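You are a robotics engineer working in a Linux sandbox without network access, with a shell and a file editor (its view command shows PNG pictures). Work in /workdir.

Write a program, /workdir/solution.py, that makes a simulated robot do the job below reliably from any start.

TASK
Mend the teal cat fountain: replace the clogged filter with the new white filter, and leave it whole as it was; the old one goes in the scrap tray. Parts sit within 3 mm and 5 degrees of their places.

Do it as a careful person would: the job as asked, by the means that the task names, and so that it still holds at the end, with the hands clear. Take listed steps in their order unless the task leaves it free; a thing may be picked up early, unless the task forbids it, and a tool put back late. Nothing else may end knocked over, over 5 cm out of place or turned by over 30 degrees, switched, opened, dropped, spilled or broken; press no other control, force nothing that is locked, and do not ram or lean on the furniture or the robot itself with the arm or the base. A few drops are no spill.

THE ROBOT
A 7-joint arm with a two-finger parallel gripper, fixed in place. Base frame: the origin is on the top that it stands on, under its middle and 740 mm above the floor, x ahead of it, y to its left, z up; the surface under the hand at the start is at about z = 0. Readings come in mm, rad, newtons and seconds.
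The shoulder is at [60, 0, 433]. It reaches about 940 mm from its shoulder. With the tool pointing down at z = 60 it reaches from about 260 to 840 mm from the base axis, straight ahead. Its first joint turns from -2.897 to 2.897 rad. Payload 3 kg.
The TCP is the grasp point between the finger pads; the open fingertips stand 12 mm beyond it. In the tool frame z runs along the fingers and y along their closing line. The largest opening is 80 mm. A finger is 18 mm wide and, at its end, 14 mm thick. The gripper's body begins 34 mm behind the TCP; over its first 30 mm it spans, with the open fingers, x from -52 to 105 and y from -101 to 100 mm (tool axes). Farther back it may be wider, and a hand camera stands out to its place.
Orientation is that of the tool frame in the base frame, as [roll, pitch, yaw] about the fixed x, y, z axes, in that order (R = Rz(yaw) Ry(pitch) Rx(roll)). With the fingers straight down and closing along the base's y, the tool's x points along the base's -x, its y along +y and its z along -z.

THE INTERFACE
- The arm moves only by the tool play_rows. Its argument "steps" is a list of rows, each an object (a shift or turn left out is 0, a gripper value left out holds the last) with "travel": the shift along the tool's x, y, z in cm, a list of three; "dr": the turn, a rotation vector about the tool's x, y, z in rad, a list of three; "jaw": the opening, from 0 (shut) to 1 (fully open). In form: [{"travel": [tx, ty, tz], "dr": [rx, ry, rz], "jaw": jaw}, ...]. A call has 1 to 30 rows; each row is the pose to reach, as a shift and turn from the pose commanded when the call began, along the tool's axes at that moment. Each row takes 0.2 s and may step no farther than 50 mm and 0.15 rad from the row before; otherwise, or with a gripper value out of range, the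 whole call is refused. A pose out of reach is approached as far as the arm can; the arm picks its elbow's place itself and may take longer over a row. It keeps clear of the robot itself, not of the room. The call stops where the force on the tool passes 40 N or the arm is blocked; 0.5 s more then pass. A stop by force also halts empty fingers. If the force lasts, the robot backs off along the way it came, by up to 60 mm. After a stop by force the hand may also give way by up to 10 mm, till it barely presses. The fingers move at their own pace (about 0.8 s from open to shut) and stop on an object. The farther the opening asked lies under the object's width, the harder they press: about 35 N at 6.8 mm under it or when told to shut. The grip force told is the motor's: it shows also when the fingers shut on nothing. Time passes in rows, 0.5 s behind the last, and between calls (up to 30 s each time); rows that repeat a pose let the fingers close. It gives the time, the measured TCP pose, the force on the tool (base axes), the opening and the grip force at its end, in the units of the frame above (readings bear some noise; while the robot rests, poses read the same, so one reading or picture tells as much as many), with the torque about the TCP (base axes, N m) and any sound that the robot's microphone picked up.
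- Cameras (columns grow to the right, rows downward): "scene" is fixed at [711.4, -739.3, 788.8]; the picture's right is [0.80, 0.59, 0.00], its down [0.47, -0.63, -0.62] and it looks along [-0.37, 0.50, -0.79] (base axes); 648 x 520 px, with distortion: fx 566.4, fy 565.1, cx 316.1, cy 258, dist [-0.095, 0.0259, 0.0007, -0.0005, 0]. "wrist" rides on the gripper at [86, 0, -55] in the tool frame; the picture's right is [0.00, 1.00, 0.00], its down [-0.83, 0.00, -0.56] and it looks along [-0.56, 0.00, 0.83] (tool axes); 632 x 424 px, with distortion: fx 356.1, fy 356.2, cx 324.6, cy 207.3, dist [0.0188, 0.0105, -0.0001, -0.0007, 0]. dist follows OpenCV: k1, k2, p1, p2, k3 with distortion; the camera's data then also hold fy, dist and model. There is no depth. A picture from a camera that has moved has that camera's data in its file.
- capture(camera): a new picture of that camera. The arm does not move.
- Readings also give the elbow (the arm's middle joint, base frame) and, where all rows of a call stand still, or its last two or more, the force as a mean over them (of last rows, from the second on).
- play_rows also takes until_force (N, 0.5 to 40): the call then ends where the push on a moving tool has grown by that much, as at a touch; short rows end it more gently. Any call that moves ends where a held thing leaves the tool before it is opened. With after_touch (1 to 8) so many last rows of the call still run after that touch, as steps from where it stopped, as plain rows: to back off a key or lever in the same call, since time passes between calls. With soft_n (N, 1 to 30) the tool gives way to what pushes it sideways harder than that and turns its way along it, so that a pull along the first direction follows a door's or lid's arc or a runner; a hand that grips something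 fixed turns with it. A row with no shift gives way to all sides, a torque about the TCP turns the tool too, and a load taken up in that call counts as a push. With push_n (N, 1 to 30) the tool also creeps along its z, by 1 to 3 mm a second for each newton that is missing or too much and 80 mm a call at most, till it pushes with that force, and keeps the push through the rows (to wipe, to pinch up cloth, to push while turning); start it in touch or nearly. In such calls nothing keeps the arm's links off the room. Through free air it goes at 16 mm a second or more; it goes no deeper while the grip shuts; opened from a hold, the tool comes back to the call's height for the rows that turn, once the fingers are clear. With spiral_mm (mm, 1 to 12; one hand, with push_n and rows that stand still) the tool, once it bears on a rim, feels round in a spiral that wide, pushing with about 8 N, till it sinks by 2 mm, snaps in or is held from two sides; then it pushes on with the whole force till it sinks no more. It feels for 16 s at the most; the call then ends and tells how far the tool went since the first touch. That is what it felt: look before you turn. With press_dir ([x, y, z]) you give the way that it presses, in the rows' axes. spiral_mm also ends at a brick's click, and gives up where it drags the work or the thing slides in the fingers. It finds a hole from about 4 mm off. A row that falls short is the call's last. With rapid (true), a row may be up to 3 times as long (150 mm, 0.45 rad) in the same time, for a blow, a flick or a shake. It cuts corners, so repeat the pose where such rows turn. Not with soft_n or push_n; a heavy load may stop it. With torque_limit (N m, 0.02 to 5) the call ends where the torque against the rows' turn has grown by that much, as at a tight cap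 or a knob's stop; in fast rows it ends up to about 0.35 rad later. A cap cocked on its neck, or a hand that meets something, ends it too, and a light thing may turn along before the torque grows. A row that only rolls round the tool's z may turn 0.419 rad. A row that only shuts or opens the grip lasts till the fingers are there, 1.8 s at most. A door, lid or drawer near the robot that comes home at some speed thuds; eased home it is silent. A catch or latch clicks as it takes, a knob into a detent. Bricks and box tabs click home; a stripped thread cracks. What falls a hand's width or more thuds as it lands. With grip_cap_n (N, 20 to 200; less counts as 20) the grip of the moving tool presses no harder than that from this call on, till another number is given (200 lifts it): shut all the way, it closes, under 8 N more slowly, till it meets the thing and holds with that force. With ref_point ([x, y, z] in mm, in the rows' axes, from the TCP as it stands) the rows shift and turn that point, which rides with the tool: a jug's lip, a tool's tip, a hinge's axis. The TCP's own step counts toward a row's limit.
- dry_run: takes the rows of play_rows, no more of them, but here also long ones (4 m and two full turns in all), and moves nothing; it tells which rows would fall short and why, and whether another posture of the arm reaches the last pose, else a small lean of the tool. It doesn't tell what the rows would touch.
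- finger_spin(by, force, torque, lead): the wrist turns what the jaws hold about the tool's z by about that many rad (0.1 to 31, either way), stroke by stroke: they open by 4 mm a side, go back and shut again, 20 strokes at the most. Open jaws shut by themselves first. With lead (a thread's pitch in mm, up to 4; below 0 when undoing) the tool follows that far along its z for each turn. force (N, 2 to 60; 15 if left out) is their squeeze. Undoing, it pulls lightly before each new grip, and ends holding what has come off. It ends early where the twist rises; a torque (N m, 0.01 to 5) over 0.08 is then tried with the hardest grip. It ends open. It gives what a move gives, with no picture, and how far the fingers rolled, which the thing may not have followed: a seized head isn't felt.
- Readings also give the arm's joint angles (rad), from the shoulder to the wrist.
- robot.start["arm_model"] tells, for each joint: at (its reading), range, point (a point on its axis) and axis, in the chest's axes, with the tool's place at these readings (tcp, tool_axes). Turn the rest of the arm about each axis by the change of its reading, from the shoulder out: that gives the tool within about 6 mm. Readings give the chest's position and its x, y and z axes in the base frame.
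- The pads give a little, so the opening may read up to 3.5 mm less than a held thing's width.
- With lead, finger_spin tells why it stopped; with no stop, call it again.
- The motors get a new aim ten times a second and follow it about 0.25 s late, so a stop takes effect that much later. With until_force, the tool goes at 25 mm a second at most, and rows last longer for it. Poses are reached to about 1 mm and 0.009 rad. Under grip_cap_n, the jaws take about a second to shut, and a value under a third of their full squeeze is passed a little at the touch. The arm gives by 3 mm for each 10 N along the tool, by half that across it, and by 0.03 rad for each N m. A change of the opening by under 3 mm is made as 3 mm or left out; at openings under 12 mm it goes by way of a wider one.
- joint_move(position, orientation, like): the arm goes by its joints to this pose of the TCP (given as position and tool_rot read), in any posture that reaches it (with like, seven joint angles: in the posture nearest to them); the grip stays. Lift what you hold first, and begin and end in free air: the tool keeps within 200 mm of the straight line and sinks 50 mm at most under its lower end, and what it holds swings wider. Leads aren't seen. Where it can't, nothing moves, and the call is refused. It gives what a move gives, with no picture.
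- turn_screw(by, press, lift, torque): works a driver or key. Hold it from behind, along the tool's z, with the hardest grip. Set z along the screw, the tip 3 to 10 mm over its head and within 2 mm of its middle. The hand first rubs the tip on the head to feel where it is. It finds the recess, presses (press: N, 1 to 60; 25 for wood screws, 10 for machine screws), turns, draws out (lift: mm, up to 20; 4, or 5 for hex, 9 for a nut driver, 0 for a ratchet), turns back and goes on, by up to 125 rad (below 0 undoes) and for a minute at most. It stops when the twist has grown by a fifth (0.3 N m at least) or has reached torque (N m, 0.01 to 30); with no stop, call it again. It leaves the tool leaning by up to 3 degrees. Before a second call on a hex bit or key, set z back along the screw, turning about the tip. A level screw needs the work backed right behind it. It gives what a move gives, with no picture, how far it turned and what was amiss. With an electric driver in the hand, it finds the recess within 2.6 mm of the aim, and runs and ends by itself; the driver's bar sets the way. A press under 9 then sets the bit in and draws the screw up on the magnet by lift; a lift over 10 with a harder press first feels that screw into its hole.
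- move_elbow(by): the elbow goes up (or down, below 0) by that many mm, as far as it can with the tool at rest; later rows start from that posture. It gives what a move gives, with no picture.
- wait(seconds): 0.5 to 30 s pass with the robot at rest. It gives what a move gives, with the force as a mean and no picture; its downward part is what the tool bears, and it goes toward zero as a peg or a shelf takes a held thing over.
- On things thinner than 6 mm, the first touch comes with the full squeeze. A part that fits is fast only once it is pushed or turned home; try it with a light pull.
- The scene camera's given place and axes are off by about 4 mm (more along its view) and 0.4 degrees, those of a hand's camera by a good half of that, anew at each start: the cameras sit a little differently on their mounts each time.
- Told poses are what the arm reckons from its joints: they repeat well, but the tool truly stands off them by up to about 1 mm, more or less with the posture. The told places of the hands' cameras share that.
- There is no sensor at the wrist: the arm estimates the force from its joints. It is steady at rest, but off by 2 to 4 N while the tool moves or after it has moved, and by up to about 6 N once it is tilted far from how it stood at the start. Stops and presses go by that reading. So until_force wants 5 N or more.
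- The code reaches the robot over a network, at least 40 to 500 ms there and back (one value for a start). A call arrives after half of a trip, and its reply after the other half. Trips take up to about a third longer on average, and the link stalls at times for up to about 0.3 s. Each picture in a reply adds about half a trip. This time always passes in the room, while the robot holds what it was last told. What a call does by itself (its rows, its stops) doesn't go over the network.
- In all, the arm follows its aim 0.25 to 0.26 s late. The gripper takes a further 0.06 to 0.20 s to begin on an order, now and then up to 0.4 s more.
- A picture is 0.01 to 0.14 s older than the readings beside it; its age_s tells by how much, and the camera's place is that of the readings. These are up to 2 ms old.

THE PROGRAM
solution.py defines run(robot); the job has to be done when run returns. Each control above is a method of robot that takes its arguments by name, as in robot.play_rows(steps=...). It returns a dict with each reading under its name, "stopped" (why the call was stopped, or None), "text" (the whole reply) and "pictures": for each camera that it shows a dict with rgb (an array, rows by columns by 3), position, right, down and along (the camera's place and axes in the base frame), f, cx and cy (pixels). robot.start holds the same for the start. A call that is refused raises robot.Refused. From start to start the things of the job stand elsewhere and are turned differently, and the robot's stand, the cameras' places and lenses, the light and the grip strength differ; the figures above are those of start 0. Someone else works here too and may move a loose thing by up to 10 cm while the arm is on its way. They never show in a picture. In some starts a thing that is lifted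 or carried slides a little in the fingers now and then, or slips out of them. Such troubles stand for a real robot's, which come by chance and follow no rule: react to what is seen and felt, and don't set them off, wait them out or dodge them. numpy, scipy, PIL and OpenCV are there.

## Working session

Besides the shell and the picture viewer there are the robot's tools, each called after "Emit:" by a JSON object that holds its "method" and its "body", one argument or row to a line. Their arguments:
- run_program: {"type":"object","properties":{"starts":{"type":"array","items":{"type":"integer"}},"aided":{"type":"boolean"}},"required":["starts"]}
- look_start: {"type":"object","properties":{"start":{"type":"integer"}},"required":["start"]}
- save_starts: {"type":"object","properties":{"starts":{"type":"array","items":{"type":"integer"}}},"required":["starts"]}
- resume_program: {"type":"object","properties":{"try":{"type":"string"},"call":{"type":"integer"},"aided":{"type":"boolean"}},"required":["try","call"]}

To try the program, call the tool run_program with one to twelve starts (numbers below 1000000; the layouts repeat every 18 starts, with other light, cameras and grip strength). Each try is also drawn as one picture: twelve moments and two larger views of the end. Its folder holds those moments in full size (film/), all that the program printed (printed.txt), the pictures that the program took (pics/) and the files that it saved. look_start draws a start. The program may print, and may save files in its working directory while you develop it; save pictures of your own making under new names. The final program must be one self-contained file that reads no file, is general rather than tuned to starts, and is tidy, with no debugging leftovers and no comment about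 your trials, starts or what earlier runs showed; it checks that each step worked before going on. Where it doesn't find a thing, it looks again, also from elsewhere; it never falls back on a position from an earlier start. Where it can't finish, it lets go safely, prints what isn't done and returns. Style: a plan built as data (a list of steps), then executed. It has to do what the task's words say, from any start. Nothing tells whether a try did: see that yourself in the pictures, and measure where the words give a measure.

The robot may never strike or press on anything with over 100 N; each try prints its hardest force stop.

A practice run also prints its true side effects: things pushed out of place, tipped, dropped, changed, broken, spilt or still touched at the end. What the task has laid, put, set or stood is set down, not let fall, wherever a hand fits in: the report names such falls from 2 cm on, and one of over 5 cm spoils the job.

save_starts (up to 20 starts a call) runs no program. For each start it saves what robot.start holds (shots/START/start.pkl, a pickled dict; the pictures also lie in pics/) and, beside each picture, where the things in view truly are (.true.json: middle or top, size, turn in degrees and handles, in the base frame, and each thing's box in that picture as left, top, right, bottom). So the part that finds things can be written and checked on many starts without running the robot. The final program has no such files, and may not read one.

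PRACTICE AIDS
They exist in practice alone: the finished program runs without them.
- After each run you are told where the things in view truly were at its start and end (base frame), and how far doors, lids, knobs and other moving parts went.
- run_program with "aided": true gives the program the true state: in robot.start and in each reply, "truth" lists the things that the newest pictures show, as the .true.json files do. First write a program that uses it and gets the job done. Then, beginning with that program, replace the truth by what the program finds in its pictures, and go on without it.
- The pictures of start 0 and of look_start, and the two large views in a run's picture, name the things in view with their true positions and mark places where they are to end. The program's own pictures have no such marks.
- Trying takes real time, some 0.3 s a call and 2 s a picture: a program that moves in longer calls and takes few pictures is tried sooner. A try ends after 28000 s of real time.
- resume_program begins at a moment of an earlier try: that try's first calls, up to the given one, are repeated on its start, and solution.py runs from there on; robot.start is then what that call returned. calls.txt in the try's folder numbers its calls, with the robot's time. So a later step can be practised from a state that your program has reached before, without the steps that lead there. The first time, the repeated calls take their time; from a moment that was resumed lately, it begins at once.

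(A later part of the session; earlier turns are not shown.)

```bash
cd /workdir && for s in 129 258; do f=runs/070_start$s/trace.txt; n=$(grep -n "slipped" $f | head -1 | cut -d: -f1); echo "== $s"; sed -n "$((n-7)),$((n+75))p" $f | grep -v -E "search n(31|30|60|61|[0-9]{3}) .*\[\]" | cut -c1-190 | awk '!/search/ || /\[0\.[4-9]/' | head -48; done
```

```text
== 129
    search n2 r20 pump cover [287.9 684.7   0.2] tilt 0.0 head 180 col 0.99 [0.75, 0.75, 0.75] 0.2s
  #106 t282  n11 {'until_force': 6} p [288.3, 684.3, 29.0] rot [-3.14, 0.0, -2.25] q [ 1.5  1.2 -0.4  1.2  0.5  0.8  0.1] F [ 1.5 -0.4  1.1] w 79.9  
  #107 t284  n2  p [288.3, 684.1, 28.8] rot [-3.14, 0.0, -2.25] q [ 1.5  1.2 -0.4  1.2  0.5  0.8  0.1] F [ 1.4 -0.3  1.1] w 59.0  
  #108 t286  n2  p [288.4, 684.2, 28.9] rot [-3.14, 0.0, -2.25] q [ 1.5  1.2 -0.4  1.2  0.5  0.8  0.1] F [ 1.3 -0.3  1.5] w 56.4  
  #109 t289  n12  p [288.0, 684.9, 31.7] rot [-3.14, 0.0, -2.25] q [ 1.5  1.2 -0.4  1.2  0.5  0.8  0.1] F [ 1.4 -0.6 -0.7] w 56.4  
  #110 t291  n5  p [288.0, 684.8, 37.3] rot [-3.14, 0.0, -2.25] q [ 1.5  1.2 -0.4  1.3  0.5  0.8  0.1] F [ 0.8 -0.9 -1.3] w 56.4  
  #111 t293  n14  p [286.4, 684.0, 116.1] rot [-3.14, -0.0, -2.24] q [ 1.6  1.  -0.4  1.4  0.5  0.8  0.1] F [ 0.5 -0.9 -1.4] w 0.0 stopped in row 5: the held thing left the tool; the command
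While trying to fit the pump cover: the pump cover slipped out of the fingers.
  #112 t296  n11  p [280.1, 664.5, 230.3] rot [-3.14, 0.0, -1.89] q [ 1.6  0.7 -0.4  1.6  0.4  0.9 -0.2] F [ 2.4  0.6 -1.1] w 79.9  
  #113 pic wrist
    search n32 r276 pump cover [378.2 649.8  36.6] tilt 178.8 head 18 col 1.00 [0.69, 0.59, 0.41] 5.6s
    plan_grip pump cover [378.2 649.8  36.6] tilt 178.8 head 18 {'height': 9.0, 'back': 0.0, 'slant': 0.7, 'roll': 0.0, 'yaw': -0.41, 'lean': -0.1} 0.1s
  #114 t308  n22  p [347.5, 661.4, 230.1] rot [-3.08, 0.56, 2.86] q [ 1.9  1.1 -1.   1.4  0.3  1.   1.4] F [ 2.1 -0.2 -1.2] w 79.9  
  #115 t311  n12  p [352.7, 660.1, 68.5] rot [3.14, 0.6, 2.73] q [ 1.8  1.4 -0.9  1.2  0.4  0.9  1.7] F [ 1.7  1.3 -0.5] w 79.9  
  #116 pic wrist
  #117 t317  n18  p [368.2, 628.6, 230.3] rot [-3.14, -0.0, 2.96] q [ 1.7  0.8 -0.7  1.5  0.6  1.   1. ] F [ 0.4  0.5 -1.2] w 79.9  
  #118 pic wrist
    search n32 r276 pump cover [377.6 649.4  36.7] tilt 178.8 head 35 col 0.51 [0.7, 0.56, 0.41] 2.3s
  #119 t324  n16  p [367.8, 628.8, 230.0] rot [3.14, -0.0, -2.03] q [ 1.5  0.8 -0.5  1.6  0.4  0.9 -0.2] F [ 1.4 -0.5 -0.9] w 79.9  
  #120 pic wrist
    search n32 r276 pump cover [377.8 649.4  37.1] tilt 179.5 head 32 col 0.88 [0.72, 0.61, 0.37] 4.7s
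    plan_grip pump cover [377.8 649.4  37.1] tilt 179.5 head 32 {'height': 9.0, 'back': 0.0, 'slant': 0.7, 'roll': 0.0, 'yaw': -0.41, 'lean': -0.1} 0.1s
  #121 t334  n22  p [352.0, 659.9, 230.2] rot [-3.12, 0.59, 2.77] q [ 2.   1.2 -1.   1.4  0.4  1.   1.5] F [ 2.4 -0.2 -1.2] w 79.9  
  #122 t337  n10  p [352.2, 660.6, 69.3] rot [-3.14, 0.6, 2.74] q [ 1.9  1.4 -0.9  1.2  0.4  0.9  1.6] F [ 2.4 -0.8  0.6] w 79.9  
  #123 pic wrist
  #124 t343  n22  p [357.8, 649.6, 230.2] rot [-2.81, 0.23, -2.58] q [ 1.8  1.  -0.8  1.5  0.3  1.   0.6] F [2.8 0.6 0.3] w 79.9  
  #125 t349  n22  p [367.7, 629.0, 229.7] rot [-3.14, -0.0, -0.75] q [ 1.3  0.7 -0.2  1.6  0.2  0.9 -1.4] F [ 1.8  0.1 -1.2] w 79.9  
  #126 t350  n3  p [367.8, 629.1, 229.7] rot [-3.14, -0.0, -0.73] q [ 1.3  0.7 -0.2  1.6  0.2  0.9 -1.4] F [ 2.2  0.9 -1.4] w 79.9  
  #127 pic wrist
    search n32 r276 pump cover [427.  620.7  26.8] tilt 87.8 head 167 col 0.56 [0.49, 0.45, 0.39] 18.0s
  #128 t374  n22  p [367.6, 628.7, 229.8] rot [3.14, -0.0, -2.94] q [ 1.6  0.8 -0.6  1.6  0.6  1.   0.6] F [ 1.1  0.2 -1.9] w 79.9  
  #129 t376  n8  p [367.8, 628.9, 230.6] rot [3.14, 0.0, 2.96] q [ 1.6  0.8 -0.7  1.6  0.6  1.   1. ] F [ 1.2 -0.8 -0.7] w 79.9  
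  #130 pic wrist
    search n32 r276 pump cover [377.6 649.6  37.5] tilt 178.8 head 37 col 0.51 [0.69, 0.53, 0.37] 2.1s
  #131 t383  n16  p [367.9, 628.2, 229.9] rot [-3.14, -0.0, -2.03] q [ 1.5  0.8 -0.5  1.6  0.4  0.9 -0.2] F [0.7 0.  0.5] w 79.9  
  #132 pic wrist
    search n32 r276 pump cover [377.6 649.7  37.1] tilt 179.0 head 0 col 0.88 [0.69, 0.47, 0.4] 4.6s
    plan_grip pump cover [377.6 649.7  37.1] tilt 179.0 head 0 {'height': 9.0, 'back': 0.0, 'slant': 0.7, 'roll': 0.0, 'yaw': -0.41, 'lean': -0.1} 0.1s
  #133 t394  n22  p [352.3, 660.7, 230.6] rot [-3.12, 0.58, 2.77] q [ 1.9  1.1 -1.   1.4  0.3  1.   1.5] F [ 2.6  0.5 -0.2] w 79.9  
  #134 t397  n10  p [352.1, 660.3, 69.1] rot [3.14, 0.6, 2.73] q [ 1.8  1.4 -0.9  1.2  0.4  0.9  1.7] F [2.7 0.1 0.4] w 79.9  
  #135 pic wrist
  #136 t403  n22  p [362.2, 639.5, 229.6] rot [-2.98, 0.09, -2.5] q [ 1.7  0.8 -0.6  1.5  0.3  0.9  0.4] F [1.1 0.8 0.7] w 79.9  
  #137 t406  n10  p [367.7, 629.2, 230.5] rot [3.14, 0.0, -2.03] q [ 1.5  0.8 -0.5  1.6  0.4  0.9 -0.2] F [-0.9  1.  -1.8] w 79.9  
  #138 pic wrist
    search n32 r276 pump cover [377.6 648.9  38.1] tilt 179.4 head 28 col 0.89 [0.71, 0.59, 0.38] 4.4s
    plan_grip pump cover [377.6 648.9  38.1] tilt 179.4 head 28 {'height': 9.0, 'back': 0.0, 'slant': 0.7, 'roll': 0.0, 'yaw': -0.41, 'lean': -0.1} 0.1s
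  #139 t416  n22  p [351.6, 660.1, 229.8] rot [-3.12, 0.59, 2.77] q [ 1.9  1.1 -1.   1.4  0.3  1.   1.5] F [ 1.9 -1.2 -1.5] w 79.9  
  #140 t419  n10  p [351.9, 660.2, 70.4] rot [-3.14, 0.6, 2.74] q [ 1.8  1.4 -0.9  1.2  0.4  0.9  1.7] F [1.4 0.9 0.2] w 79.9  
== 258
  #50 t126  n11 {'until_force': 6} p [285.0, 325.9, 36.2] rot [3.14, 0.0, -2.19] q [ 0.9  0.7 -0.   2.6 -0.3 -0.1  0.3] F [-1.1  0.5  1.7] w 79.8  
  #51 t127  n2  p [285.0, 325.9, 36.3] rot [3.14, 0.0, -2.19] q [ 0.9  0.7 -0.   2.6 -0.3 -0.1  0.3] F [-1.1  0.5  1.6] w 58.8  
  #52 t128  n2  p [285.4, 325.7, 36.3] rot [3.14, 0.0, -2.19] q [ 0.9  0.7 -0.   2.6 -0.3 -0.1  0.3] F [-0.9 -0.2  1.8] w 56.8  
  #53 t132  n12  p [285.4, 325.8, 39.3] rot [3.14, 0.0, -2.19] q [ 0.9  0.6 -0.   2.6 -0.3 -0.1  0.3] F [-0.4  0.3 -1.3] w 56.8  {'heard': 'pop'}
  #54 t134  n5  p [285.2, 325.8, 44.5] rot [3.14, 0.0, -2.19] q [ 0.9  0.6 -0.   2.6 -0.3 -0.1  0.3] F [-0.7  0.1 -1.9] w 56.6  
    free_spot (array([647.9, 371.9,   0. ]), np.float64(0.0)) 0.1s
  #55 t138  n22  p [648.4, 372.7, 123.6] rot [3.14, -0.0, -2.19] q [ 0.4  0.9  0.2  1.5 -0.2  0.7 -0.3] F [-0.6  1.1  0.1] w 27.2 stopped in row 20: the held thing left the tool; the command
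While trying to take off the pump cover: the pump cover slipped out of the fingers.
  #56 t142  n11  p [648.2, 372.9, 230.1] rot [-3.14, 0.0, -2.57] q [ 0.4  0.7  0.1  1.6 -0.1  0.9  0.1] F [-0.2  0.3  0.3] w 80.1  {'heard': 'thud, thud'}
  #57 pic wrist
    search n32 r276 pump cover [520.1 419.9  29.6] tilt 96.5 head 52 col 0.70 [0.51, 0.5, 0.47] 24.0s
    plan_grip pump cover [520.1 419.9  29.6] tilt 96.5 head 52 {'height': 20.0, 'back': 0.0, 'slant': 0.58, 'roll': -0.1, 'yaw': -2.24, 'lean': 0.0} 0.0s
  #58 t171  n22  p [602.1, 417.0, 229.8] rot [2.88, -0.1, -0.95] q [ 0.4  0.9  0.4  1.3 -0.4  1.3 -1.3] F [ 0.7 -1.1  0.9] w 80.1  
  #59 t177  n22  p [546.4, 459.4, 230.3] rot [3.01, 0.57, 0.82] q [ 0.5  1.2  0.6  0.8 -0.6  1.9 -3. ] F [ 0.9 -0.8  1.5] w 80.1  
  #60 t180  n10  p [544.4, 458.5, 69.2] rot [3.02, 0.58, 0.85] q [ 0.7  1.5  0.5  0.5 -0.6  1.8 -3.1] F [ 0.6 -0.7  0.3] w 80.1  
  #61 pic wrist
  #62 t215  n22  p [543.7, 455.7, 229.9] rot [2.73, 0.29, 0.07] q [ 0.6  1.   0.3  1.1 -0.4  1.6 -2.3] F [0.5 0.  1.4] w 80.1  
  #63 t221  n22  p [536.3, 442.6, 229.8] rot [-3.1, -0.17, -2.33] q [ 0.8  0.6 -0.   1.7 -0.1  1.  -0. ] F [ 0.  -0.4 -0.1] w 80.1  
  #64 t226  n22  p [532.6, 435.1, 230.1] rot [-3.14, 0.0, 2.59] q [ 1.   0.6 -0.2  1.9  0.2  0.8  1.2] F [-0.8  0.3  0.1] w 80.1  
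  #65 pic wrist
    search n32 r276 pump cover [513.5 522.7  28.4] tilt 91.0 head -105 col 0.81 [0.42, 0.37, 0.36] 23.3s
  #66 t254  n16  p [532.2, 435.4, 229.9] rot [-3.14, 0.0, -2.4] q [ 0.7  0.5  0.   1.9 -0.   0.7  0. ] F [-0.2 -0.7 -0.8] w 80.1  
  #67 pic wrist
  #68 t283  n16  p [532.0, 434.9, 229.8] rot [3.14, 0.0, -1.1] q [ 0.5  0.6  0.2  1.9 -0.2  0.8 -1.2] F [0.2 0.5 0.1] w 80.1  
  #69 pic wrist
  #70 pic scene
    search n32 r600 pump cover [356.3 609.9  28.4] tilt 89.4 head -115 col 0.58 [0.63, 0.59, 0.51] 26.3s
    plan_grip pump cover [324.7 582.   28.4] tilt 89.4 head 68 {'height': 19.45, 'back': 0.0, 'slant': 0.0, 'roll': 0.0, 'yaw': -3.53, 'lean': 0.2} 10.5s
  #71 t342  n19  p [341.1, 595.6, 77.8] rot [-3.14, 0.2, -0.4] q [ 0.7  1.   0.4  1.7 -0.2  0.6 -1.6] F [ 0.4 -0.6  1.3] w 61.9  
  #72 pic wrist
  #73 t373  n14  p [337.6, 592.1, 230.5] rot [3.14, 0.0, -0.7] q [ 0.8  0.6  0.4  1.8 -0.3  0.8 -1.1] F [0.6 2.  0.4] w 80.1  
  #74 pic wrist
  #75 t397  n22  p [337.4, 592.4, 230.5] rot [-3.14, 0.0, -2.93] q [ 1.2  0.6 -0.   1.8  0.   0.8  0.9] F [ 0.1  0.6 -0.1] w 80.1  
  #76 t400  n8  p [338.3, 592.2, 229.9] rot [-3.14, 0.0, 2.98] q [ 1.2  0.6 -0.1  1.8  0.1  0.8  1.2] F [0.3 0.7 0.4] w 80.1  
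  #77 pic wrist
  #78 t425  n16  p [337.9, 592.2, 229.9] rot [-3.14, 0.0, -2.01] q [ 1.   0.6  0.1  1.8 -0.1  0.8  0.1] F [-0.6  1.2 -0.2] w 80.1  
  #79 pic wrist
    search n32 r276 pump cover [493.2 449.2  29.6] tilt 91.3 head 83 col 0.73 [0.4, 0.35, 0.27] 16.7s
  #80 pic scene
    search n32 r600 pump cover [310.7 294.1  27.2] tilt 85.3 head -103 col 0.39 [0.47, 0.45, 0.44] 25.1s
  #81 t473  n22  p [385.4, 172.0, 329.2] rot [3.14, 0.0, -2.65] q [ 0.6 -0.4 -0.1  2.8 -0.1  0.8  0.1] F [ 0.   1.4 -0.4] w 80.1  
  #82 t475  n4  p [375.9, 150.7, 329.9] rot [3.14, 0.0, -2.7] q [ 0.6 -0.5 -0.2  2.8 -0.1  0.8  0.1] F [0.6 1.7 0.9] w 80.1  
  #83 pic wrist
    search n32 r396 pump cover [286.5 308.7  36.8] tilt 176.3 head 36 col 0.13 [0.5, 0.47, 0.29] 20.8s
    search n32 r90 pump cover [287.  313.6  44. ] tilt 172.6 head 141 col 0.10 [0.48, 0.43, 0.37] 1.9s
    search n258 r90 pump cover [282.5 302.3  56.1] tilt 148.4 head 82 col 0.17 [0.55, 0.51, 0.44] 15.7s
    search n258 r90 pump cover [284.5 295.4  65. ] tilt 146.1 head 86 col 0.21 [0.58, 0.47, 0.47] 21.6s
    search n258 r90 pump cover [311.3 425.6 106.1] tilt 130.9 head -112 col 0.59 [0.51, 0.49, 0.42] 22.1s
```

View /workdir/runs/070_start258/film.png

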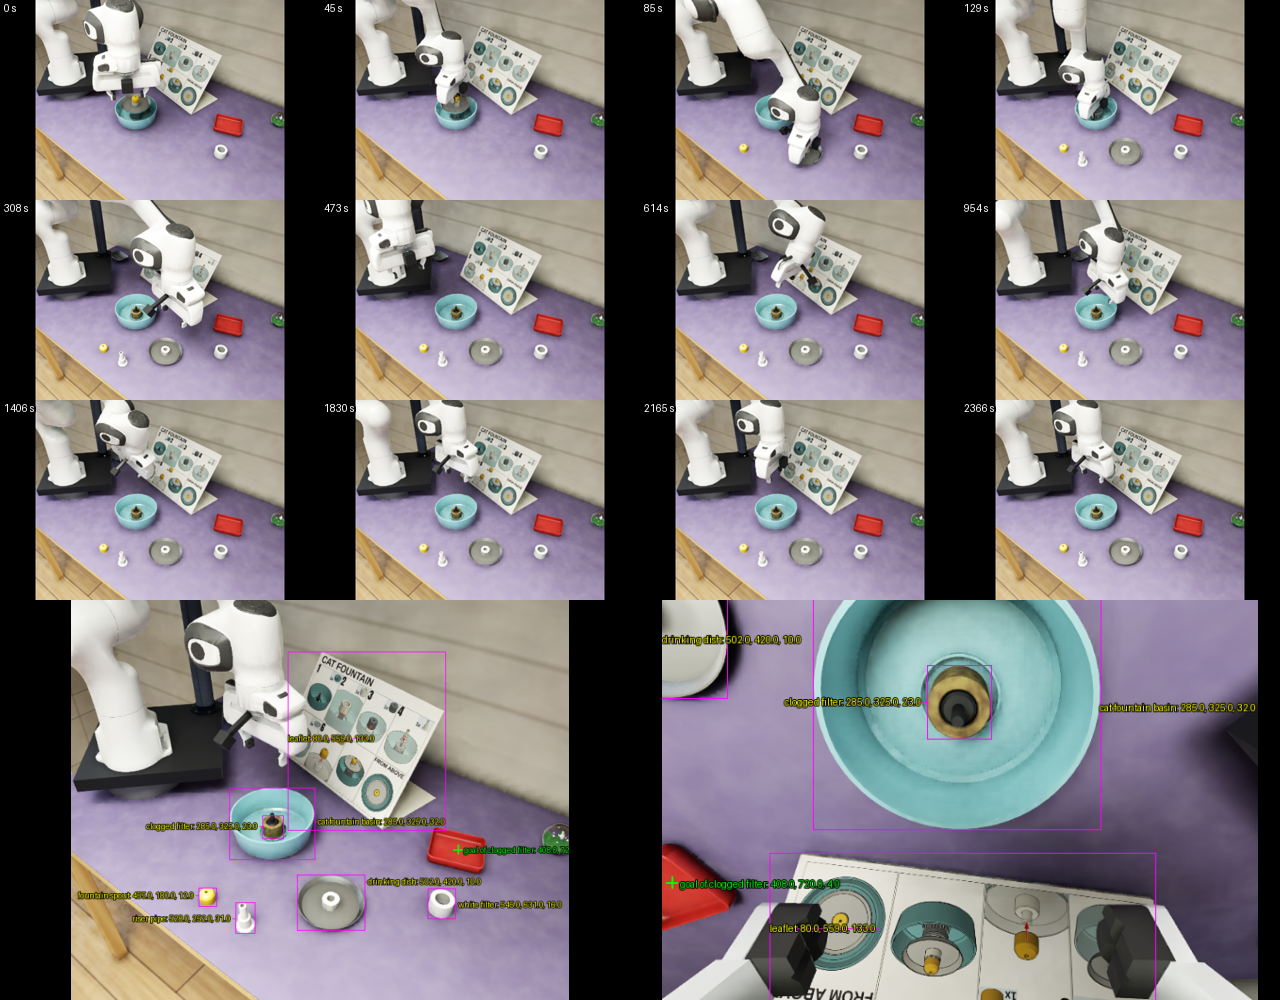

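```bash
cd /workdir; wc -l src/*.py; cat build.sh; ls runs | tail -15; cat src/a_head.py src/b_vision.py
```

```text
  235 src/a_head.py
  330 src/b_vision.py
  256 src/c_arm.py
  109 src/d_bench.py
  677 src/e_job.py
 1607 total
#!/bin/sh
cd /workdir; cat src/*.py > solution.py; [ "$1" = final ] || cat dev/wrap.py ${2:+dev/$2} >> solution.py; python -c "compile(open('solution.py').read(),'s','exec')"; wc -l solution.py
069_start129
069_start201
069_start25
070_start121
070_start125
070_start128
070_start129
070_start130
070_start131
070_start132
070_start133
070_start251
070_start256
070_start258
070_start275
"""Replaces the clogged filter of the cat fountain.

The fountain is a loose stack on the basin's post: filter, pump cover, riser pipe, dish, spout.
The upper parts are set aside on free table, the filters are changed and the stack is built up again.
All parts are round, so each is found by fitting its profile to the edges in a picture.
Lengths are in mm, angles in rad, forces in N; places are in the base frame.
"""
from collections import Counter, namedtuple
from contextlib import suppress
from functools import cached_property, partial
from itertools import cycle, product

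import cv2
import numpy as np
from scipy.spatial.distance import cdist
from scipy.spatial.transform import Rotation

# profile: (radius, height) corners; seat: height of its foot in the whole fountain; guide: the part that it
# goes onto; grips: (height over its foot, opening), first where it stands, then where it has fallen over;
# rests: the tilts in degrees at which it lies still on a level floor; tint: its colour class.
Kind = namedtuple("Kind", "profile seat guide grips rests tint")
RING = [(14.1, 0), (22.1, 0), (23.5, 1.4), (23.5, 30.4), (22.1, 31.8), (14.1, 31.8)]
RING_GRIPS = [(16, 45.7), (24, 45.7), (8, 45.7)]
KINDS = {
    "basin": Kind([(0, 0), (84.3, 0), (93.6, 62.6), (89.4, 62.6), (79.9, 11.6), (75, 6.5), (32.4, 6.5),
                   (32.4, 9.6), (30, 9.6), (30, 6.5), (12.8, 6.5), (12.8, 37.3), (11.8, 38.7), (4.8, 38.7),
                   (4.8, 59.6), (3.7, 61.8), (0, 61.8)], 0, None, [], [0], "teal"),
    "clogged filter": Kind(RING, 7, "basin", [(30, 45.7), *RING_GRIPS], [0, 90], "brown"),
    "white filter": Kind(RING, 7, "basin", [(28, 45.7), *RING_GRIPS], [0, 90], "pale"),
    "pump cover": Kind([(24.6, 0), (28.6, 0), (28.6, 36.8), (26.6, 38.9), (5.9, 38.9), (5.9, 36), (24.6, 36)],
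                       7, "basin", [(29, 56), (20, 56), (29, 56), (9, 56)], [0, 90, 180], "pale"),
    "riser pipe": Kind([(6, 0), (18.1, 0), (18.1, 2.3), (11.4, 2.9), (12.1, 27.5), (7.1, 27.5), (7.1, 60.2),
                        (5.9, 61.5), (3.7, 61.5), (3.7, 22), (6, 22)],
                       46.9, "basin", [(42, 13.3), (19, 23), (42, 13.3)], [0, 101], "pale"),
    "dish": Kind([(7.4, 0), (58, 0), (66.1, 12.4), (64.4, 12.4), (57, 1), (17, 1), (17, 18.3), (16, 19.5),
                  (7.4, 19.5)], 74.8, "riser pipe", [(16, 32.9), (16, 32.9)], [0], "pale"),
    "spout": Kind([(7.5, 0), (16.1, 0), (16.1, 15.8), (12.9, 20.7), (2.7, 23.8), (2.7, 12), (7.5, 12)],
                  96.9, "riser pipe", [(14, 31), (8, 31), (1, 31), (14, 31)], [0, 90, 178], "yellow"),
}
WHOLE = ("basin", "clogged filter", "pump cover", "riser pipe", "dish", "spout")
# How the dish can lean on the riser pipe or the basin: its middle's distance from their axis and height, its tilt.
LEANING = [(17, 104, 71), (31, 68, 71), (37, 65, 66), (42, 63, 62), (48, 60, 56), (28, 98, 42), (36, 99, 35),
           (45, 99, 28), (54, 95, 24), (128, 50, 46), (136, 45, 40), (144, 41, 34), (152, 38, 29)]
SNAPS = ("pump cover", "riser pipe", "spout")
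TRAY_SIZE, TRAY_RIM, TRAY_FLOOR = (120, 100), 22, 4
LEAFLET_HALF, LEAFLET_LEAN, LEAFLET_TOP = 210, 153, 265
PLATE_LOW, PLATE_HIGH, POLE = (-220, -160, 0), (135, 225, 100), np.array([-180, 175, 0])
UP = np.array([0.0, 0.0, 1.0])


class Trouble(Exception):
    """A step did not work out and may be tried again."""


class Missing(Trouble):
    """A thing shows in none of the pictures."""


class Buried(Trouble):
    """A part has fallen where a mounted one keeps the hand from it; the arguments are their names."""


# ---------------------------------------------------------------- geometry

def unit(v):
    return v / np.maximum(np.linalg.norm(v, axis=-1, keepdims=True), 1e-9)


def spin(rotvec):
    return Rotation.from_rotvec(rotvec).as_matrix()


def wrap(angle):
    return (angle + np.pi) % (2 * np.pi) - np.pi


def bearing(point):
    return np.arctan2(point[1], point[0])


def at_height(point, z):
    return np.array([point[0], point[1], z], float)


def ring(radius, z, count):
    turn = 2 * np.pi * np.arange(count) / count
    return np.stack([radius * np.cos(turn), radius * np.sin(turn), np.full(count, float(z))], 1)


def disc(radius, step):
    """Level offsets on a square grid, out to the radius."""
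    line = step * np.arange(-int(radius / step), int(radius / step) + 1)
    points = np.stack([*np.meshgrid(line, line), np.zeros((len(line),) * 2)], -1).reshape(-1, 3)
    return points[np.linalg.norm(points, axis=1) <= radius]


def peaks(points, scores, apart, count):
    """Indices of the best scores whose points lie well apart."""
    scores, best = scores.astype(float), []
    while len(best) < count and len(scores) and scores.max() > 0:
        best.append(int(scores.argmax()))
        scores[np.linalg.norm(points - points[best[-1]], axis=1) < apart] = 0
    return best


class Body:
    """A round part, placed by the middle of its foot and the direction of its axis."""

    def __init__(self, name, foot, axis=UP):
        self.name, self.kind = name, KINDS[name]
        self.profile = np.array(self.kind.profile, float)
        self.radius, self.height = self.profile.max(0)
        self.foot, self.axis = np.array(foot, float), unit(np.array(axis, float))

    @property
    def middle(self):
        return self.point(self.height / 2)

    @property
    def tilt(self):
        return np.arccos(np.clip(self.axis[2], -1, 1))

    @property
    def bottom(self):
        """The height of its lowest point."""
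        return self.foot[2] + (self.profile @ [-np.sin(self.tilt), self.axis[2]]).min()

    @property
    def tint(self):
        """Its colour class; the steel dish mirrors the basin when it stands on edge."""
        return "mirror" if self.name == "dish" and self.tilt > 0.9 else self.kind.tint

    @cached_property
    def frame(self):
        side = np.eye(3)[np.argmin(np.abs(self.axis))]
        first = unit(side - self.axis * (side @ self.axis))
        return np.stack([first, np.cross(self.axis, first), self.axis], 1)

    @cached_property
    def cloud(self):
        """Points all over its surface."""
        rings = []
        for here, there in zip(self.profile, np.roll(self.profile, -1, 0)):
            for r, z in np.linspace(here, there, 1 + int(np.linalg.norm(there - here) / 10), endpoint=False):
                rings.append(ring(r, z, max(8, int(r * 0.7))))
        return self.foot + np.concatenate(rings) @ self.frame.T

    def point(self, height):
        return self.foot + height * self.axis

    def moved(self, shift=np.zeros(3), turn=np.eye(3), pivot=np.zeros(3)):
        return Body(self.name, pivot + turn @ (self.foot - pivot) + shift, turn @ self.axis)

    def flipped(self):
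        return Body(self.name, self.point(self.height), -self.axis)

    def toward(self, direction):
        """A ring is the same from both ends: this gives it with its axis nearer to the direction."""
        return self.flipped() if self.kind.profile is RING and self.axis @ direction < 0 else self

    def hides(self, points, eye):
        """Which of the points this body hides from the eye."""
        p, d = (points - self.foot) @ self.frame, (eye - points) @ self.frame
        (r0, z0), (r1, z1) = self.profile.T[:, :, None], np.roll(self.profile, -1, 0).T[:, :, None]
        flat = z1 == z0
        slope = (r1 - r0) / np.where(flat, 1, z1 - z0)
        rp, rd = r0 + slope * (p[:, 2] - z0), slope * d[:, 2]
        a = d[:, 0] ** 2 + d[:, 1] ** 2 - rd ** 2
        b = p[:, 0] * d[:, 0] + p[:, 1] * d[:, 1] - rp * rd
        c = p[:, 0] ** 2 + p[:, 1] ** 2 - rp ** 2
        with np.errstate(all="ignore"):
            t = (z0 - p[:, 2]) / d[:, 2]
            r = np.hypot(p[:, 0] + t * d[:, 0], p[:, 1] + t * d[:, 1])
            hit = flat & (t > 0) & (t < 1) & ((r - r0) * (r - r1) <= 0)
            root = np.sqrt(b * b - a * c)
            for t in ((-b - root) / a, (-b + root) / a):
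                z = p[:, 2] + t * d[:, 2]
                hit |= ~flat & (t > 0) & (t < 1) & ((z - z0) * (z - z1) <= 0)
        return hit.any(0)

    def edges(self, view, others=(), spacing=4.0):
        """Unhidden points of its creases and outlines, with their normals in the picture."""
        eye = (view.origin - self.foot) @ self.frame
        step = spacing * np.linalg.norm(eye) / view.focal[0]
        ahead = np.roll(self.profile, -1, 0)
        along = unit(ahead - self.profile)
        out = np.stack([along[:, 1], -along[:, 0]], 1)
        corner = unit(out + np.roll(out, 1, 0))
        rows = []
        for i, (r, z) in enumerate(self.profile):
            if r > 0:
                count = int(np.clip(2 * np.pi * r / step, 6, 160))
                turn = bearing(eye) + 2 * np.pi * (np.arange(count) + 0.5) / count
                rows.append(np.broadcast_arrays(turn, r, z, *corner[i], 1.0, 0.0, 0.0))
            count = int(np.linalg.norm(ahead[i] - self.profile[i]) / step)
            if out[i, 0] > 0.05 and count:
                cosine = (r - out[i, 1] * (eye[2] - z) / out[i, 0]) / max(np.hypot(*eye[:2]), 1e-6)
                side = np.linspace(self.profile[i], ahead[i], 2 * count + 1)[1::2].T
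                for sign in (-1, 1) if abs(cosine) < 1 else ():
                    turn = bearing(eye) + sign * np.arccos(cosine)
                    rows.append(np.broadcast_arrays(turn, *side, *out[i], 0.0, *along[i]))
        turn, r, z, out_r, out_z, around, run_r, run_z = np.concatenate(rows, 1)[:, :, None]
        radial = np.hstack([np.cos(turn), np.sin(turn), 0 * turn]) @ self.frame.T
        points = self.foot + radial * r + self.axis * z
        lifted = points + 0.15 * (radial * out_r + self.axis * out_z)
        tangent = np.cross(self.axis, radial) * around + radial * run_r + self.axis * run_z
        keep = np.arange(len(points))
        for body in (self, *others):
            keep = keep[~body.hides(lifted[keep], view.origin)]
        return points[keep], view.normals(points[keep], tangent[keep])


def resting(name, near, floor, tilts):
    """The part on a level floor in every direction, at each of the tilts."""
    bodies = [Body(name, np.zeros(3), axis) for tilt in np.radians(tilts)
              for axis in ring(np.sin(tilt), np.cos(tilt), max(1, int(30 * np.sin(tilt))))]
    return [body.moved(at_height(near - body.middle, floor - body.bottom)) for body in bodies]


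def leaning_dishes(centre):
    """The dish leaning on every side of the fountain at the centre."""
    dishes = []
    for (distance, height, tilt), outward in product(LEANING, ring(1, 0, 45)):
        dish = Body("dish", centre, at_height(np.tan(np.radians(tilt)) * outward, 1))
        dishes.append(dish.moved(at_height(centre + distance * outward, height) - dish.middle))
    return dishes


def leaflet_points(place, along, up):
    """Points of the leaflet's leaning sheet; place is (x, y, yaw) of the middle of its lower edge."""
    along, up = np.broadcast_arrays(along, up)
    local = np.stack([along * LEAFLET_HALF, up * LEAFLET_LEAN, np.maximum(up, 0) * LEAFLET_TOP], -1)
    return local.reshape(-1, 3) @ spin(UP * place[2]).T + at_height(place, 0)


# ---------------------------------------------------------------- vision

class View:
    """One picture with its camera model, its colour classes and its edge strengths."""

    BINS = 12

    def __init__(self, picture, mount=np.zeros(6)):
        self.rgb = np.ascontiguousarray(picture["rgb"], np.uint8)
        self.size = np.array(self.rgb.shape[1::-1])
        self.focal = np.array([picture["f"], picture.get("fy", picture["f"])], float)
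        self.centre = np.array([picture["cx"], picture["cy"]], float)
        self.dist = np.array(picture.get("dist", np.zeros(5)), float)
        self.told_origin = np.array(picture["position"], float)
        axes = np.array([picture["right"], picture["down"], picture["along"]], float).T
        self.told_axes = Rotation.from_matrix(axes).as_matrix()
        self.remount(mount)
        tone = cv2.GaussianBlur(np.sqrt(self.rgb.astype(np.float32) + 8), (0, 0), 0.7)
        self.gx, self.gy = cv2.Sobel(tone, -1, 1, 0) / 8, cv2.Sobel(tone, -1, 0, 1) / 8
        self.grain = max(0.03, float(np.median(np.linalg.norm(self.gx, axis=2))))
        self.covered = np.zeros(self.rgb.shape[:2], np.uint8)

    def remount(self, mount):
        """Corrects the told camera pose by a shift and a turn, both in the camera's axes."""
        self.origin = self.told_origin + self.told_axes @ mount[:3]
        self.axes = self.told_axes @ spin(mount[3:])

    def project(self, points):
        q = (points - self.origin) @ self.axes
        depth = np.maximum(q[..., 2], 1.0)
        x, y = np.clip(q[..., 0] / depth, -1.3, 1.3), np.clip(q[..., 1] / depth, -1.3, 1.3)
        k1, k2, p1, p2, k3 = self.dist
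        r2 = x * x + y * y
        k = 1 + r2 * (k1 + r2 * (k2 + r2 * k3))
        bent = np.stack([x * k + 2 * p1 * x * y + p2 * (r2 + 2 * x * x),
                         y * k + p1 * (r2 + 2 * y * y) + 2 * p2 * x * y], -1)
        return bent * self.focal + self.centre

    def normals(self, points, tangents):
        run = unit(self.project(points + 0.1 * tangents) - self.project(points))
        return np.stack([run[:, 1], -run[:, 0]], 1)

    def pixel_size(self, point):
        return np.linalg.norm(point - self.origin) / self.focal[0]

    def cover(self, points):
        """Leaves the convex hull of these points out of all searches."""
        cv2.fillConvexPoly(self.covered, cv2.convexHull(np.rint(self.project(points)).astype(np.int32)), 1)

    def pick(self, image, uv):
        px = np.clip(np.rint(uv), 0, self.size - 1).astype(np.int32)
        return image[px[..., 1], px[..., 0]]

    def shows(self, uv):
        return np.all((uv >= 3) & (uv <= self.size - 4), axis=-1) & (self.pick(self.covered, uv) == 0)

    def tinted(self, tint, points):
        """Which of the points are in view and of that colour class."""
        uv = self.project(points)
        return self.shows(uv) & self.pick(self.tints[tint], uv)

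    @cached_property
    def tints(self):
        colour = cv2.GaussianBlur(self.rgb.astype(np.float32), (0, 0), 1.0) + 4
        light = colour.sum(2)
        r, g, b = np.moveaxis(colour, 2, 0) / light
        tints = {"table": (b - g > 0.015) & (r - g > -0.12 * (b - g)) & (r - g < 0.13) & (light > 45),
                 "teal": (g - r > 0.04) & (b - r > 0.04),
                 "red": (r - g > 0.13) & (np.abs(g - b) < 0.3 * (r - g)),
                 "yellow": (g - b > 0.15) & (r - g > -0.01),
                 "brown": (g - b > 0.03) & (r - b > 0.03)}
        tints["pale"] = np.ptp([r, g, b], axis=0) < np.where((r > g) & (g > b), 0.12, 0.09)
        tints["mirror"] = tints["pale"] | tints["teal"]
        tints["ink"] = g > r + 0.005
        tints["paper"] = ~tints["table"] & (light > 200)
        return tints

    def strength(self, gx, gy, nx, ny):
        """The gradient across an edge of this normal, and how clear that edge is from 0 to 1."""
        across = np.sqrt(np.einsum("...c,...c", *[gx * nx + gy * ny] * 2))
        along = np.sqrt(np.einsum("...c,...c", *[gy * nx - gx * ny] * 2))
        clear = np.maximum(across - 1.5 * along - self.grain, 0)
        return across, clear / (clear + 2.5 * self.grain)

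    @cached_property
    def edge_maps(self):
        """Edge clearness for each direction, widened by a pixel, less that of mere clutter."""
        maps = []
        for angle in np.pi * np.arange(self.BINS, dtype=np.float32) / self.BINS:
            wide = cv2.dilate(self.strength(self.gx, self.gy, np.cos(angle), np.sin(angle))[1], np.ones((3, 3)))
            maps.append(wide - 0.6 * cv2.blur(wide, (15, 15)))
        return np.array(maps)

    def scan(self, points, normals, shifts):
        """How well the edge points meet the picture's edges under each shift."""
        uv = self.project(points + shifts[:, None])
        shown = self.shows(uv)
        px = np.clip(np.rint(uv), 0, self.size - 1).astype(np.int32)
        bins = np.rint(np.arctan2(normals[:, 1], normals[:, 0]) * self.BINS / np.pi).astype(int) % self.BINS
        found = self.edge_maps[bins, px[..., 1], px[..., 0]] * shown
        return found.sum(1) / np.maximum(shown.sum(1), max(12, 0.5 * len(points)))

    def match(self, uv, normals, sigma):
        """For each point, the offset to the picture's edge near it, the trust in it and its clearness."""
        reach = np.ceil(2.5 * sigma + 1)
        offsets = np.arange(-reach, reach + 0.1, 0.5)
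        probes = (uv[:, None] + offsets[:, None] * normals[:, None]).astype(np.float32)
        gx, gy = (cv2.remap(g, probes, None, cv2.INTER_LINEAR) for g in (self.gx, self.gy))
        across, clear = self.strength(gx, gy, *normals.T[:, :, None, None])
        left, mid, right = across[:, :-2], across[:, 1:-1], across[:, 2:]
        peak = (mid > left) & (mid >= right) & self.shows(uv)[:, None]
        where = offsets[1:-1] + 0.25 * peak * (left - right) / np.where(peak, left - 2 * mid + right, -1)
        weight = peak * clear[:, 1:-1] * np.exp(-0.5 * (where / sigma) ** 2)
        total = weight.sum(1)
        offset = (weight * where).sum(1) / np.maximum(total, 1e-9)
        return offset, total / (total + 0.25) / (1 + (offset / sigma) ** 2), weight.max(1)

    def slopes(self, points, normals):
        """Pixels across the edge for each mm that a point moves along the base's axes."""
        uv = self.project(points)
        return np.stack([((self.project(points + 0.01 * e) - uv) * normals).sum(1) / 0.01 for e in np.eye(3)], 1)


Fit = namedtuple("Fit", "bodies score")


def outline(view, bodies, others=(), spacing=4.0):
    """The edge points and normals of a group of bodies."""
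    found = [b.edges(view, [o for o in (*bodies, *others) if o is not b], spacing) for b in bodies]
    return tuple(np.concatenate(column) for column in zip(*found))


def agreement(view, bodies, others=()):
    """From 0 to 1, how clearly the picture shows these bodies just there."""
    points, normals = outline(view, bodies, others)
    uv = view.project(points)
    shown = view.shows(uv).sum()
    if shown < 12:
        return 0.0
    return float(view.match(uv, normals, 1.0)[2].sum() / max(shown, 0.4 * len(points)))


def refine(view, bodies, others, spread, frame=np.eye(3)):
    """Moves a group onto the picture's edges; spread is the expected shift and turn along the frame's axes."""
    stiffness, done = 1 / np.array(spread, float) ** 2, np.zeros(6)
    for sigma in (2.0, 1.4, 1.0, 0.8):
        points, normals = outline(view, bodies, others)
        if len(points) < 12:
            break
        for _ in range(2):
            pivot = bodies[0].middle
            offset, trust, _ = view.match(view.project(points), normals, sigma)
            slope = view.slopes(points, normals)
            jac = np.hstack([slope @ frame, np.cross(points - pivot, slope) @ frame])
            step = np.linalg.solve(jac.T @ (jac * trust[:, None]) + np.diag(stiffness),
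                                   jac.T @ (trust * offset) - stiffness * done)
            done += step
            shift, turn = frame @ step[:3], spin(frame @ step[3:])
            points = pivot + (points - pivot) @ turn.T + shift
            bodies = [b.moved(shift, turn, pivot) for b in bodies]
    return Fit(bodies, agreement(view, bodies, others))


STANDING = (5, 5, 0.3, 1e-4, 1e-4, 1e-4)
TUMBLED = (5, 5, 4, 0.1, 0.1, 0.1)


def colouring(view, body, others):
    """From 0 to 1, how much of the body is in plain view and has its own colour."""
    probes = 0.85 * body.cloud + 0.15 * body.middle
    plain = probes[view.shows(view.project(probes))]
    for other in others:
        plain = plain[~other.hides(plain, view.origin)]
    return view.tinted(body.tint, plain).sum() / max(len(plain), 0.8 * len(probes))


def best_of(fits, count):
    return sorted(fits, key=lambda fit: -fit.score)[:count]


def sweep(view, bodies, others, radius, count):
    """Rough fits of a group, shifted on its level by up to the radius."""
    first = bodies[0]
    pixel = view.pixel_size(first.middle)
    tile = max(12.0, 0.07 * pixel * view.focal[0])
    probes = first.cloud[::9] + disc(1.5 * tile, tile / 2)[:, None]
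    shifts, scores = [], []
    for centre in disc(radius + 0.7 * tile, 2 * tile):
        if view.tinted(first.tint, probes + centre).mean(1).max() < (0.3 if len(bodies) == 1 else 0.03):
            continue
        near = disc(1.45 * tile, 2.2 * view.pixel_size(first.middle + centre))
        near = near[(np.abs(near).max(1) <= tile + pixel) & (np.linalg.norm(near + centre, axis=1) <= radius)]
        points, normals = outline(view, [b.moved(centre) for b in bodies], others, max(3.0, first.radius / pixel / 7))
        if len(near) and len(points):
            share = view.tinted(first.tint, first.cloud[::9] + (near + centre)[:, None]).mean(1)
            weight = np.minimum(2 * share, 1) * min(len(points) / 30, 1) if len(bodies) == 1 else 1
            shifts.append(near + centre)
            scores.append(weight * view.scan(points, normals, near))
    if not shifts:
        return []
    shifts, scores = np.concatenate(shifts), np.concatenate(scores)
    return [Fit([b.moved(shifts[i]) for b in bodies], scores[i])
            for i in peaks(shifts, scores, max(4 * pixel, radius / 15), count)]


def search(view, groups, others, radius, count=3, spread=STANDING):
    """The best fits of any of the groups within the radius of where it is thought to be, best first."""
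    rough = best_of([fit for group in groups for fit in sweep(view, group, others, radius, min(count, 4))], count)
    return best_of([refine(view, fit.bodies, others, spread) for fit in rough], count)


def fit_held(view, part, pose):
    """The best fit of a part that may have slid or turned between the pads of the tool at this pose."""
    steady = refine(view, [part], [], (2, 0.5, 0.4, 0.003, 0.003, 0.003), pose.axes)
    slides = np.array(list(product(np.arange(-10, 10, 0.7), [0], np.arange(-6, 26, 1.0)))) @ pose.axes.T
    rough = []
    for turn in np.arange(-0.5, 0.51, 0.05):
        turned = part.moved(turn=spin(turn * pose.axes[:, 1]), pivot=pose.position)
        scores = view.scan(*outline(view, [turned], (), 8.0), slides)
        rough.append(Fit([turned.moved(slides[scores.argmax()])], scores.max()))
    slid, = best_of([refine(view, fit.bodies, [], (4, 0.5, 4, 0.01, 0.1, 0.01), pose.axes)
                     for fit in best_of(rough, 5)], 1)
    return slid if slid.score > steady.score + 0.06 else steady


def calibrate(views, bodies, depth):
    """The hand camera's error of mounting, from pictures of one standing group with the hand turned.

    Starts from the camera lying that much deeper along its view. Gives the agreement, the error and the group.
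    """
    stiffness = 1 / np.array([3, 3, 5, 0.005, 0.005, 0.005, 10, 10]) ** 2
    known = depth * np.eye(8)[2]
    lhs, rhs = np.diag(stiffness), np.zeros(8)
    for view in views:
        view.remount(known[:6])
        for fit in search(view, [bodies], [], 20, 4)[:1]:
            jac = np.hstack([-view.told_axes, np.zeros((3, 3)), np.eye(3)[:, :2]])
            lhs, rhs = lhs + 10 * jac.T @ jac, rhs + 10 * jac.T @ (fit.bodies[0].foot - bodies[0].foot)
    known += np.linalg.solve(lhs, rhs)
    for sigma in (2, 2, 1.5, 1, 1, 0.8, 0.8):
        lhs, rhs = np.diag(stiffness), -stiffness * known
        group = [b.moved(at_height(known[6:], 0)) for b in bodies]
        for view in views:
            view.remount(known[:6])
            points, normals = outline(view, group)
            offset, trust, _ = view.match(view.project(points), normals, sigma)
            slope = view.slopes(points, normals)
            jac = np.hstack([-slope @ view.told_axes, -np.cross(points - view.origin, slope) @ view.axes,
                             slope[:, :2]])
            lhs, rhs = lhs + jac.T @ (jac * trust[:, None]), rhs + jac.T @ (trust * offset)
        known += np.linalg.solve(lhs, rhs)
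    return min(agreement(view, group) for view in views), known[:6], group


class Plan:
    """A grid on a level plane, for pictures laid out as seen from above."""

    def __init__(self, centre, half, cell, z=0.0):
        line = np.arange(-half, half + cell / 2, cell)
        x, y = np.meshgrid(centre[0] + line, centre[1] + line)
        self.cell, self.points = cell, np.stack([x, y, np.full_like(x, z)], -1)

    def cells(self, points):
        """The column and the row that each point lies in, or nearest to."""
        cells = np.rint((points[..., :2] - self.points[0, 0, :2]) / self.cell)
        return np.clip(cells, 0, len(self.points) - 1).astype(np.int32)

    def of(self, tint, views):
        return np.any([view.tinted(tint, self.points) for view in views], axis=0)


def best_place(plan, image, template):
    """Where on the plan the image answers best to the template, and how well."""
    score = cv2.filter2D(image.astype(np.float32), -1, template.astype(np.float32), borderType=cv2.BORDER_CONSTANT)
    spot = np.unravel_index(score.argmax(), score.shape)
    return plan.points[spot][:2], score[spot]


def find_tray(view, near, half):
    """The tray's (x, y, yaw), as a red patch of its size, or None."""
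    levels = [Plan(near, half, 3.0, z) for z in (TRAY_FLOOR, TRAY_RIM)]
    red = np.array([plan.of("red", [view]) for plan in levels])
    shown = np.array([view.shows(view.project(plan.points)) for plan in levels])
    sides = 1.0 * red.all(0) - (shown & ~red).any(0)
    patch = Plan((0, 0), 93, 3.0).points
    best, most = None, 1.1
    for yaw in np.radians(np.arange(0, 180, 4)):
        beyond = (np.abs(patch @ spin(UP * yaw)[:, :2]) - np.array(TRAY_SIZE) / 2).max(-1)
        inside, outside = beyond < 0, (beyond >= 0) & (beyond < 12)
        spot, score = best_place(levels[0], sides, inside / inside.sum() - outside / outside.sum())
        if score > most:
            best, most = np.array([*spot, yaw]), score
    return best


def find_leaflet(views):
    """The leaflet's (x, y, yaw), as a printed sheet that rises from the table along an edge of its width, or None."""
    plan = Plan((0, 0), 1100, 8.0)
    table = plan.of("table", views)
    sides = table.astype(np.float32) - (plan.of("paper", views) & ~table)
    patch = Plan((0, 0), 272, plan.cell).points
    places, scores = [], []
    for yaw in np.radians(np.arange(0, 360, 3)):
        along, behind = np.moveaxis(patch @ spin(UP * yaw)[:, :2], -1, 0)
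        along, back, front = np.abs(along), np.abs(behind - 16) < 12, np.abs(behind + 16) < 12
        zones = ((front & (along < 260), 0.35), (back & (along < 200), -0.35), (back & (np.abs(along - 245) < 22), 0.3))
        spot, score = best_place(plan, sides, sum(share * zone / zone.sum() for zone, share in zones))
        slides = np.arange(-240, 241, 15)[:, None] * spin(UP * yaw)[:, 0]
        sheets = slides[:, None] + leaflet_points([*spot, yaw], np.linspace(-1, 1, 29)[:, None], np.arange(1, 8) / 10)
        printed = sum((1.0 * v.tinted("ink", sheets) - v.tinted("table", sheets)).mean(1) for v in views)
        for i in (len(slides) // 2, printed.argmax()):
            places.append([*spot, yaw] + slides[i])
            scores.append(score * np.clip(0.2 + 4 * printed[i], 0.2, 1))
    places, best, most = np.array(places), None, 0.12
    line = np.linspace(0.03, 0.97, 24)
    along = np.concatenate([2 * line - 1, 2 * line - 1, 0 * line - 1, 0 * line + 1])
    up = np.concatenate([0 * line, 0 * line + 1, line, line])
    level = np.arange(len(up)) < 2 * len(line)
    shifts = disc(36, 3)
    for i in peaks(places * [1, 1, 300], np.array(scores), 40, 10):
        for turn in np.radians(np.arange(-3, 3.1, 1)):
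            place = places[i] + [0, 0, turn]
            points = leaflet_points(place, along, up)
            tangents = unit(leaflet_points(place, along + 0.01 * level, up + 0.01 * ~level) - points)
            score = scores[i] * np.max([v.scan(points, v.normals(points, tangents), shifts) for v in views], axis=0)
            if score.max() > most:
                best, most = place + shifts[score.argmax()], score.max()
    return best
```

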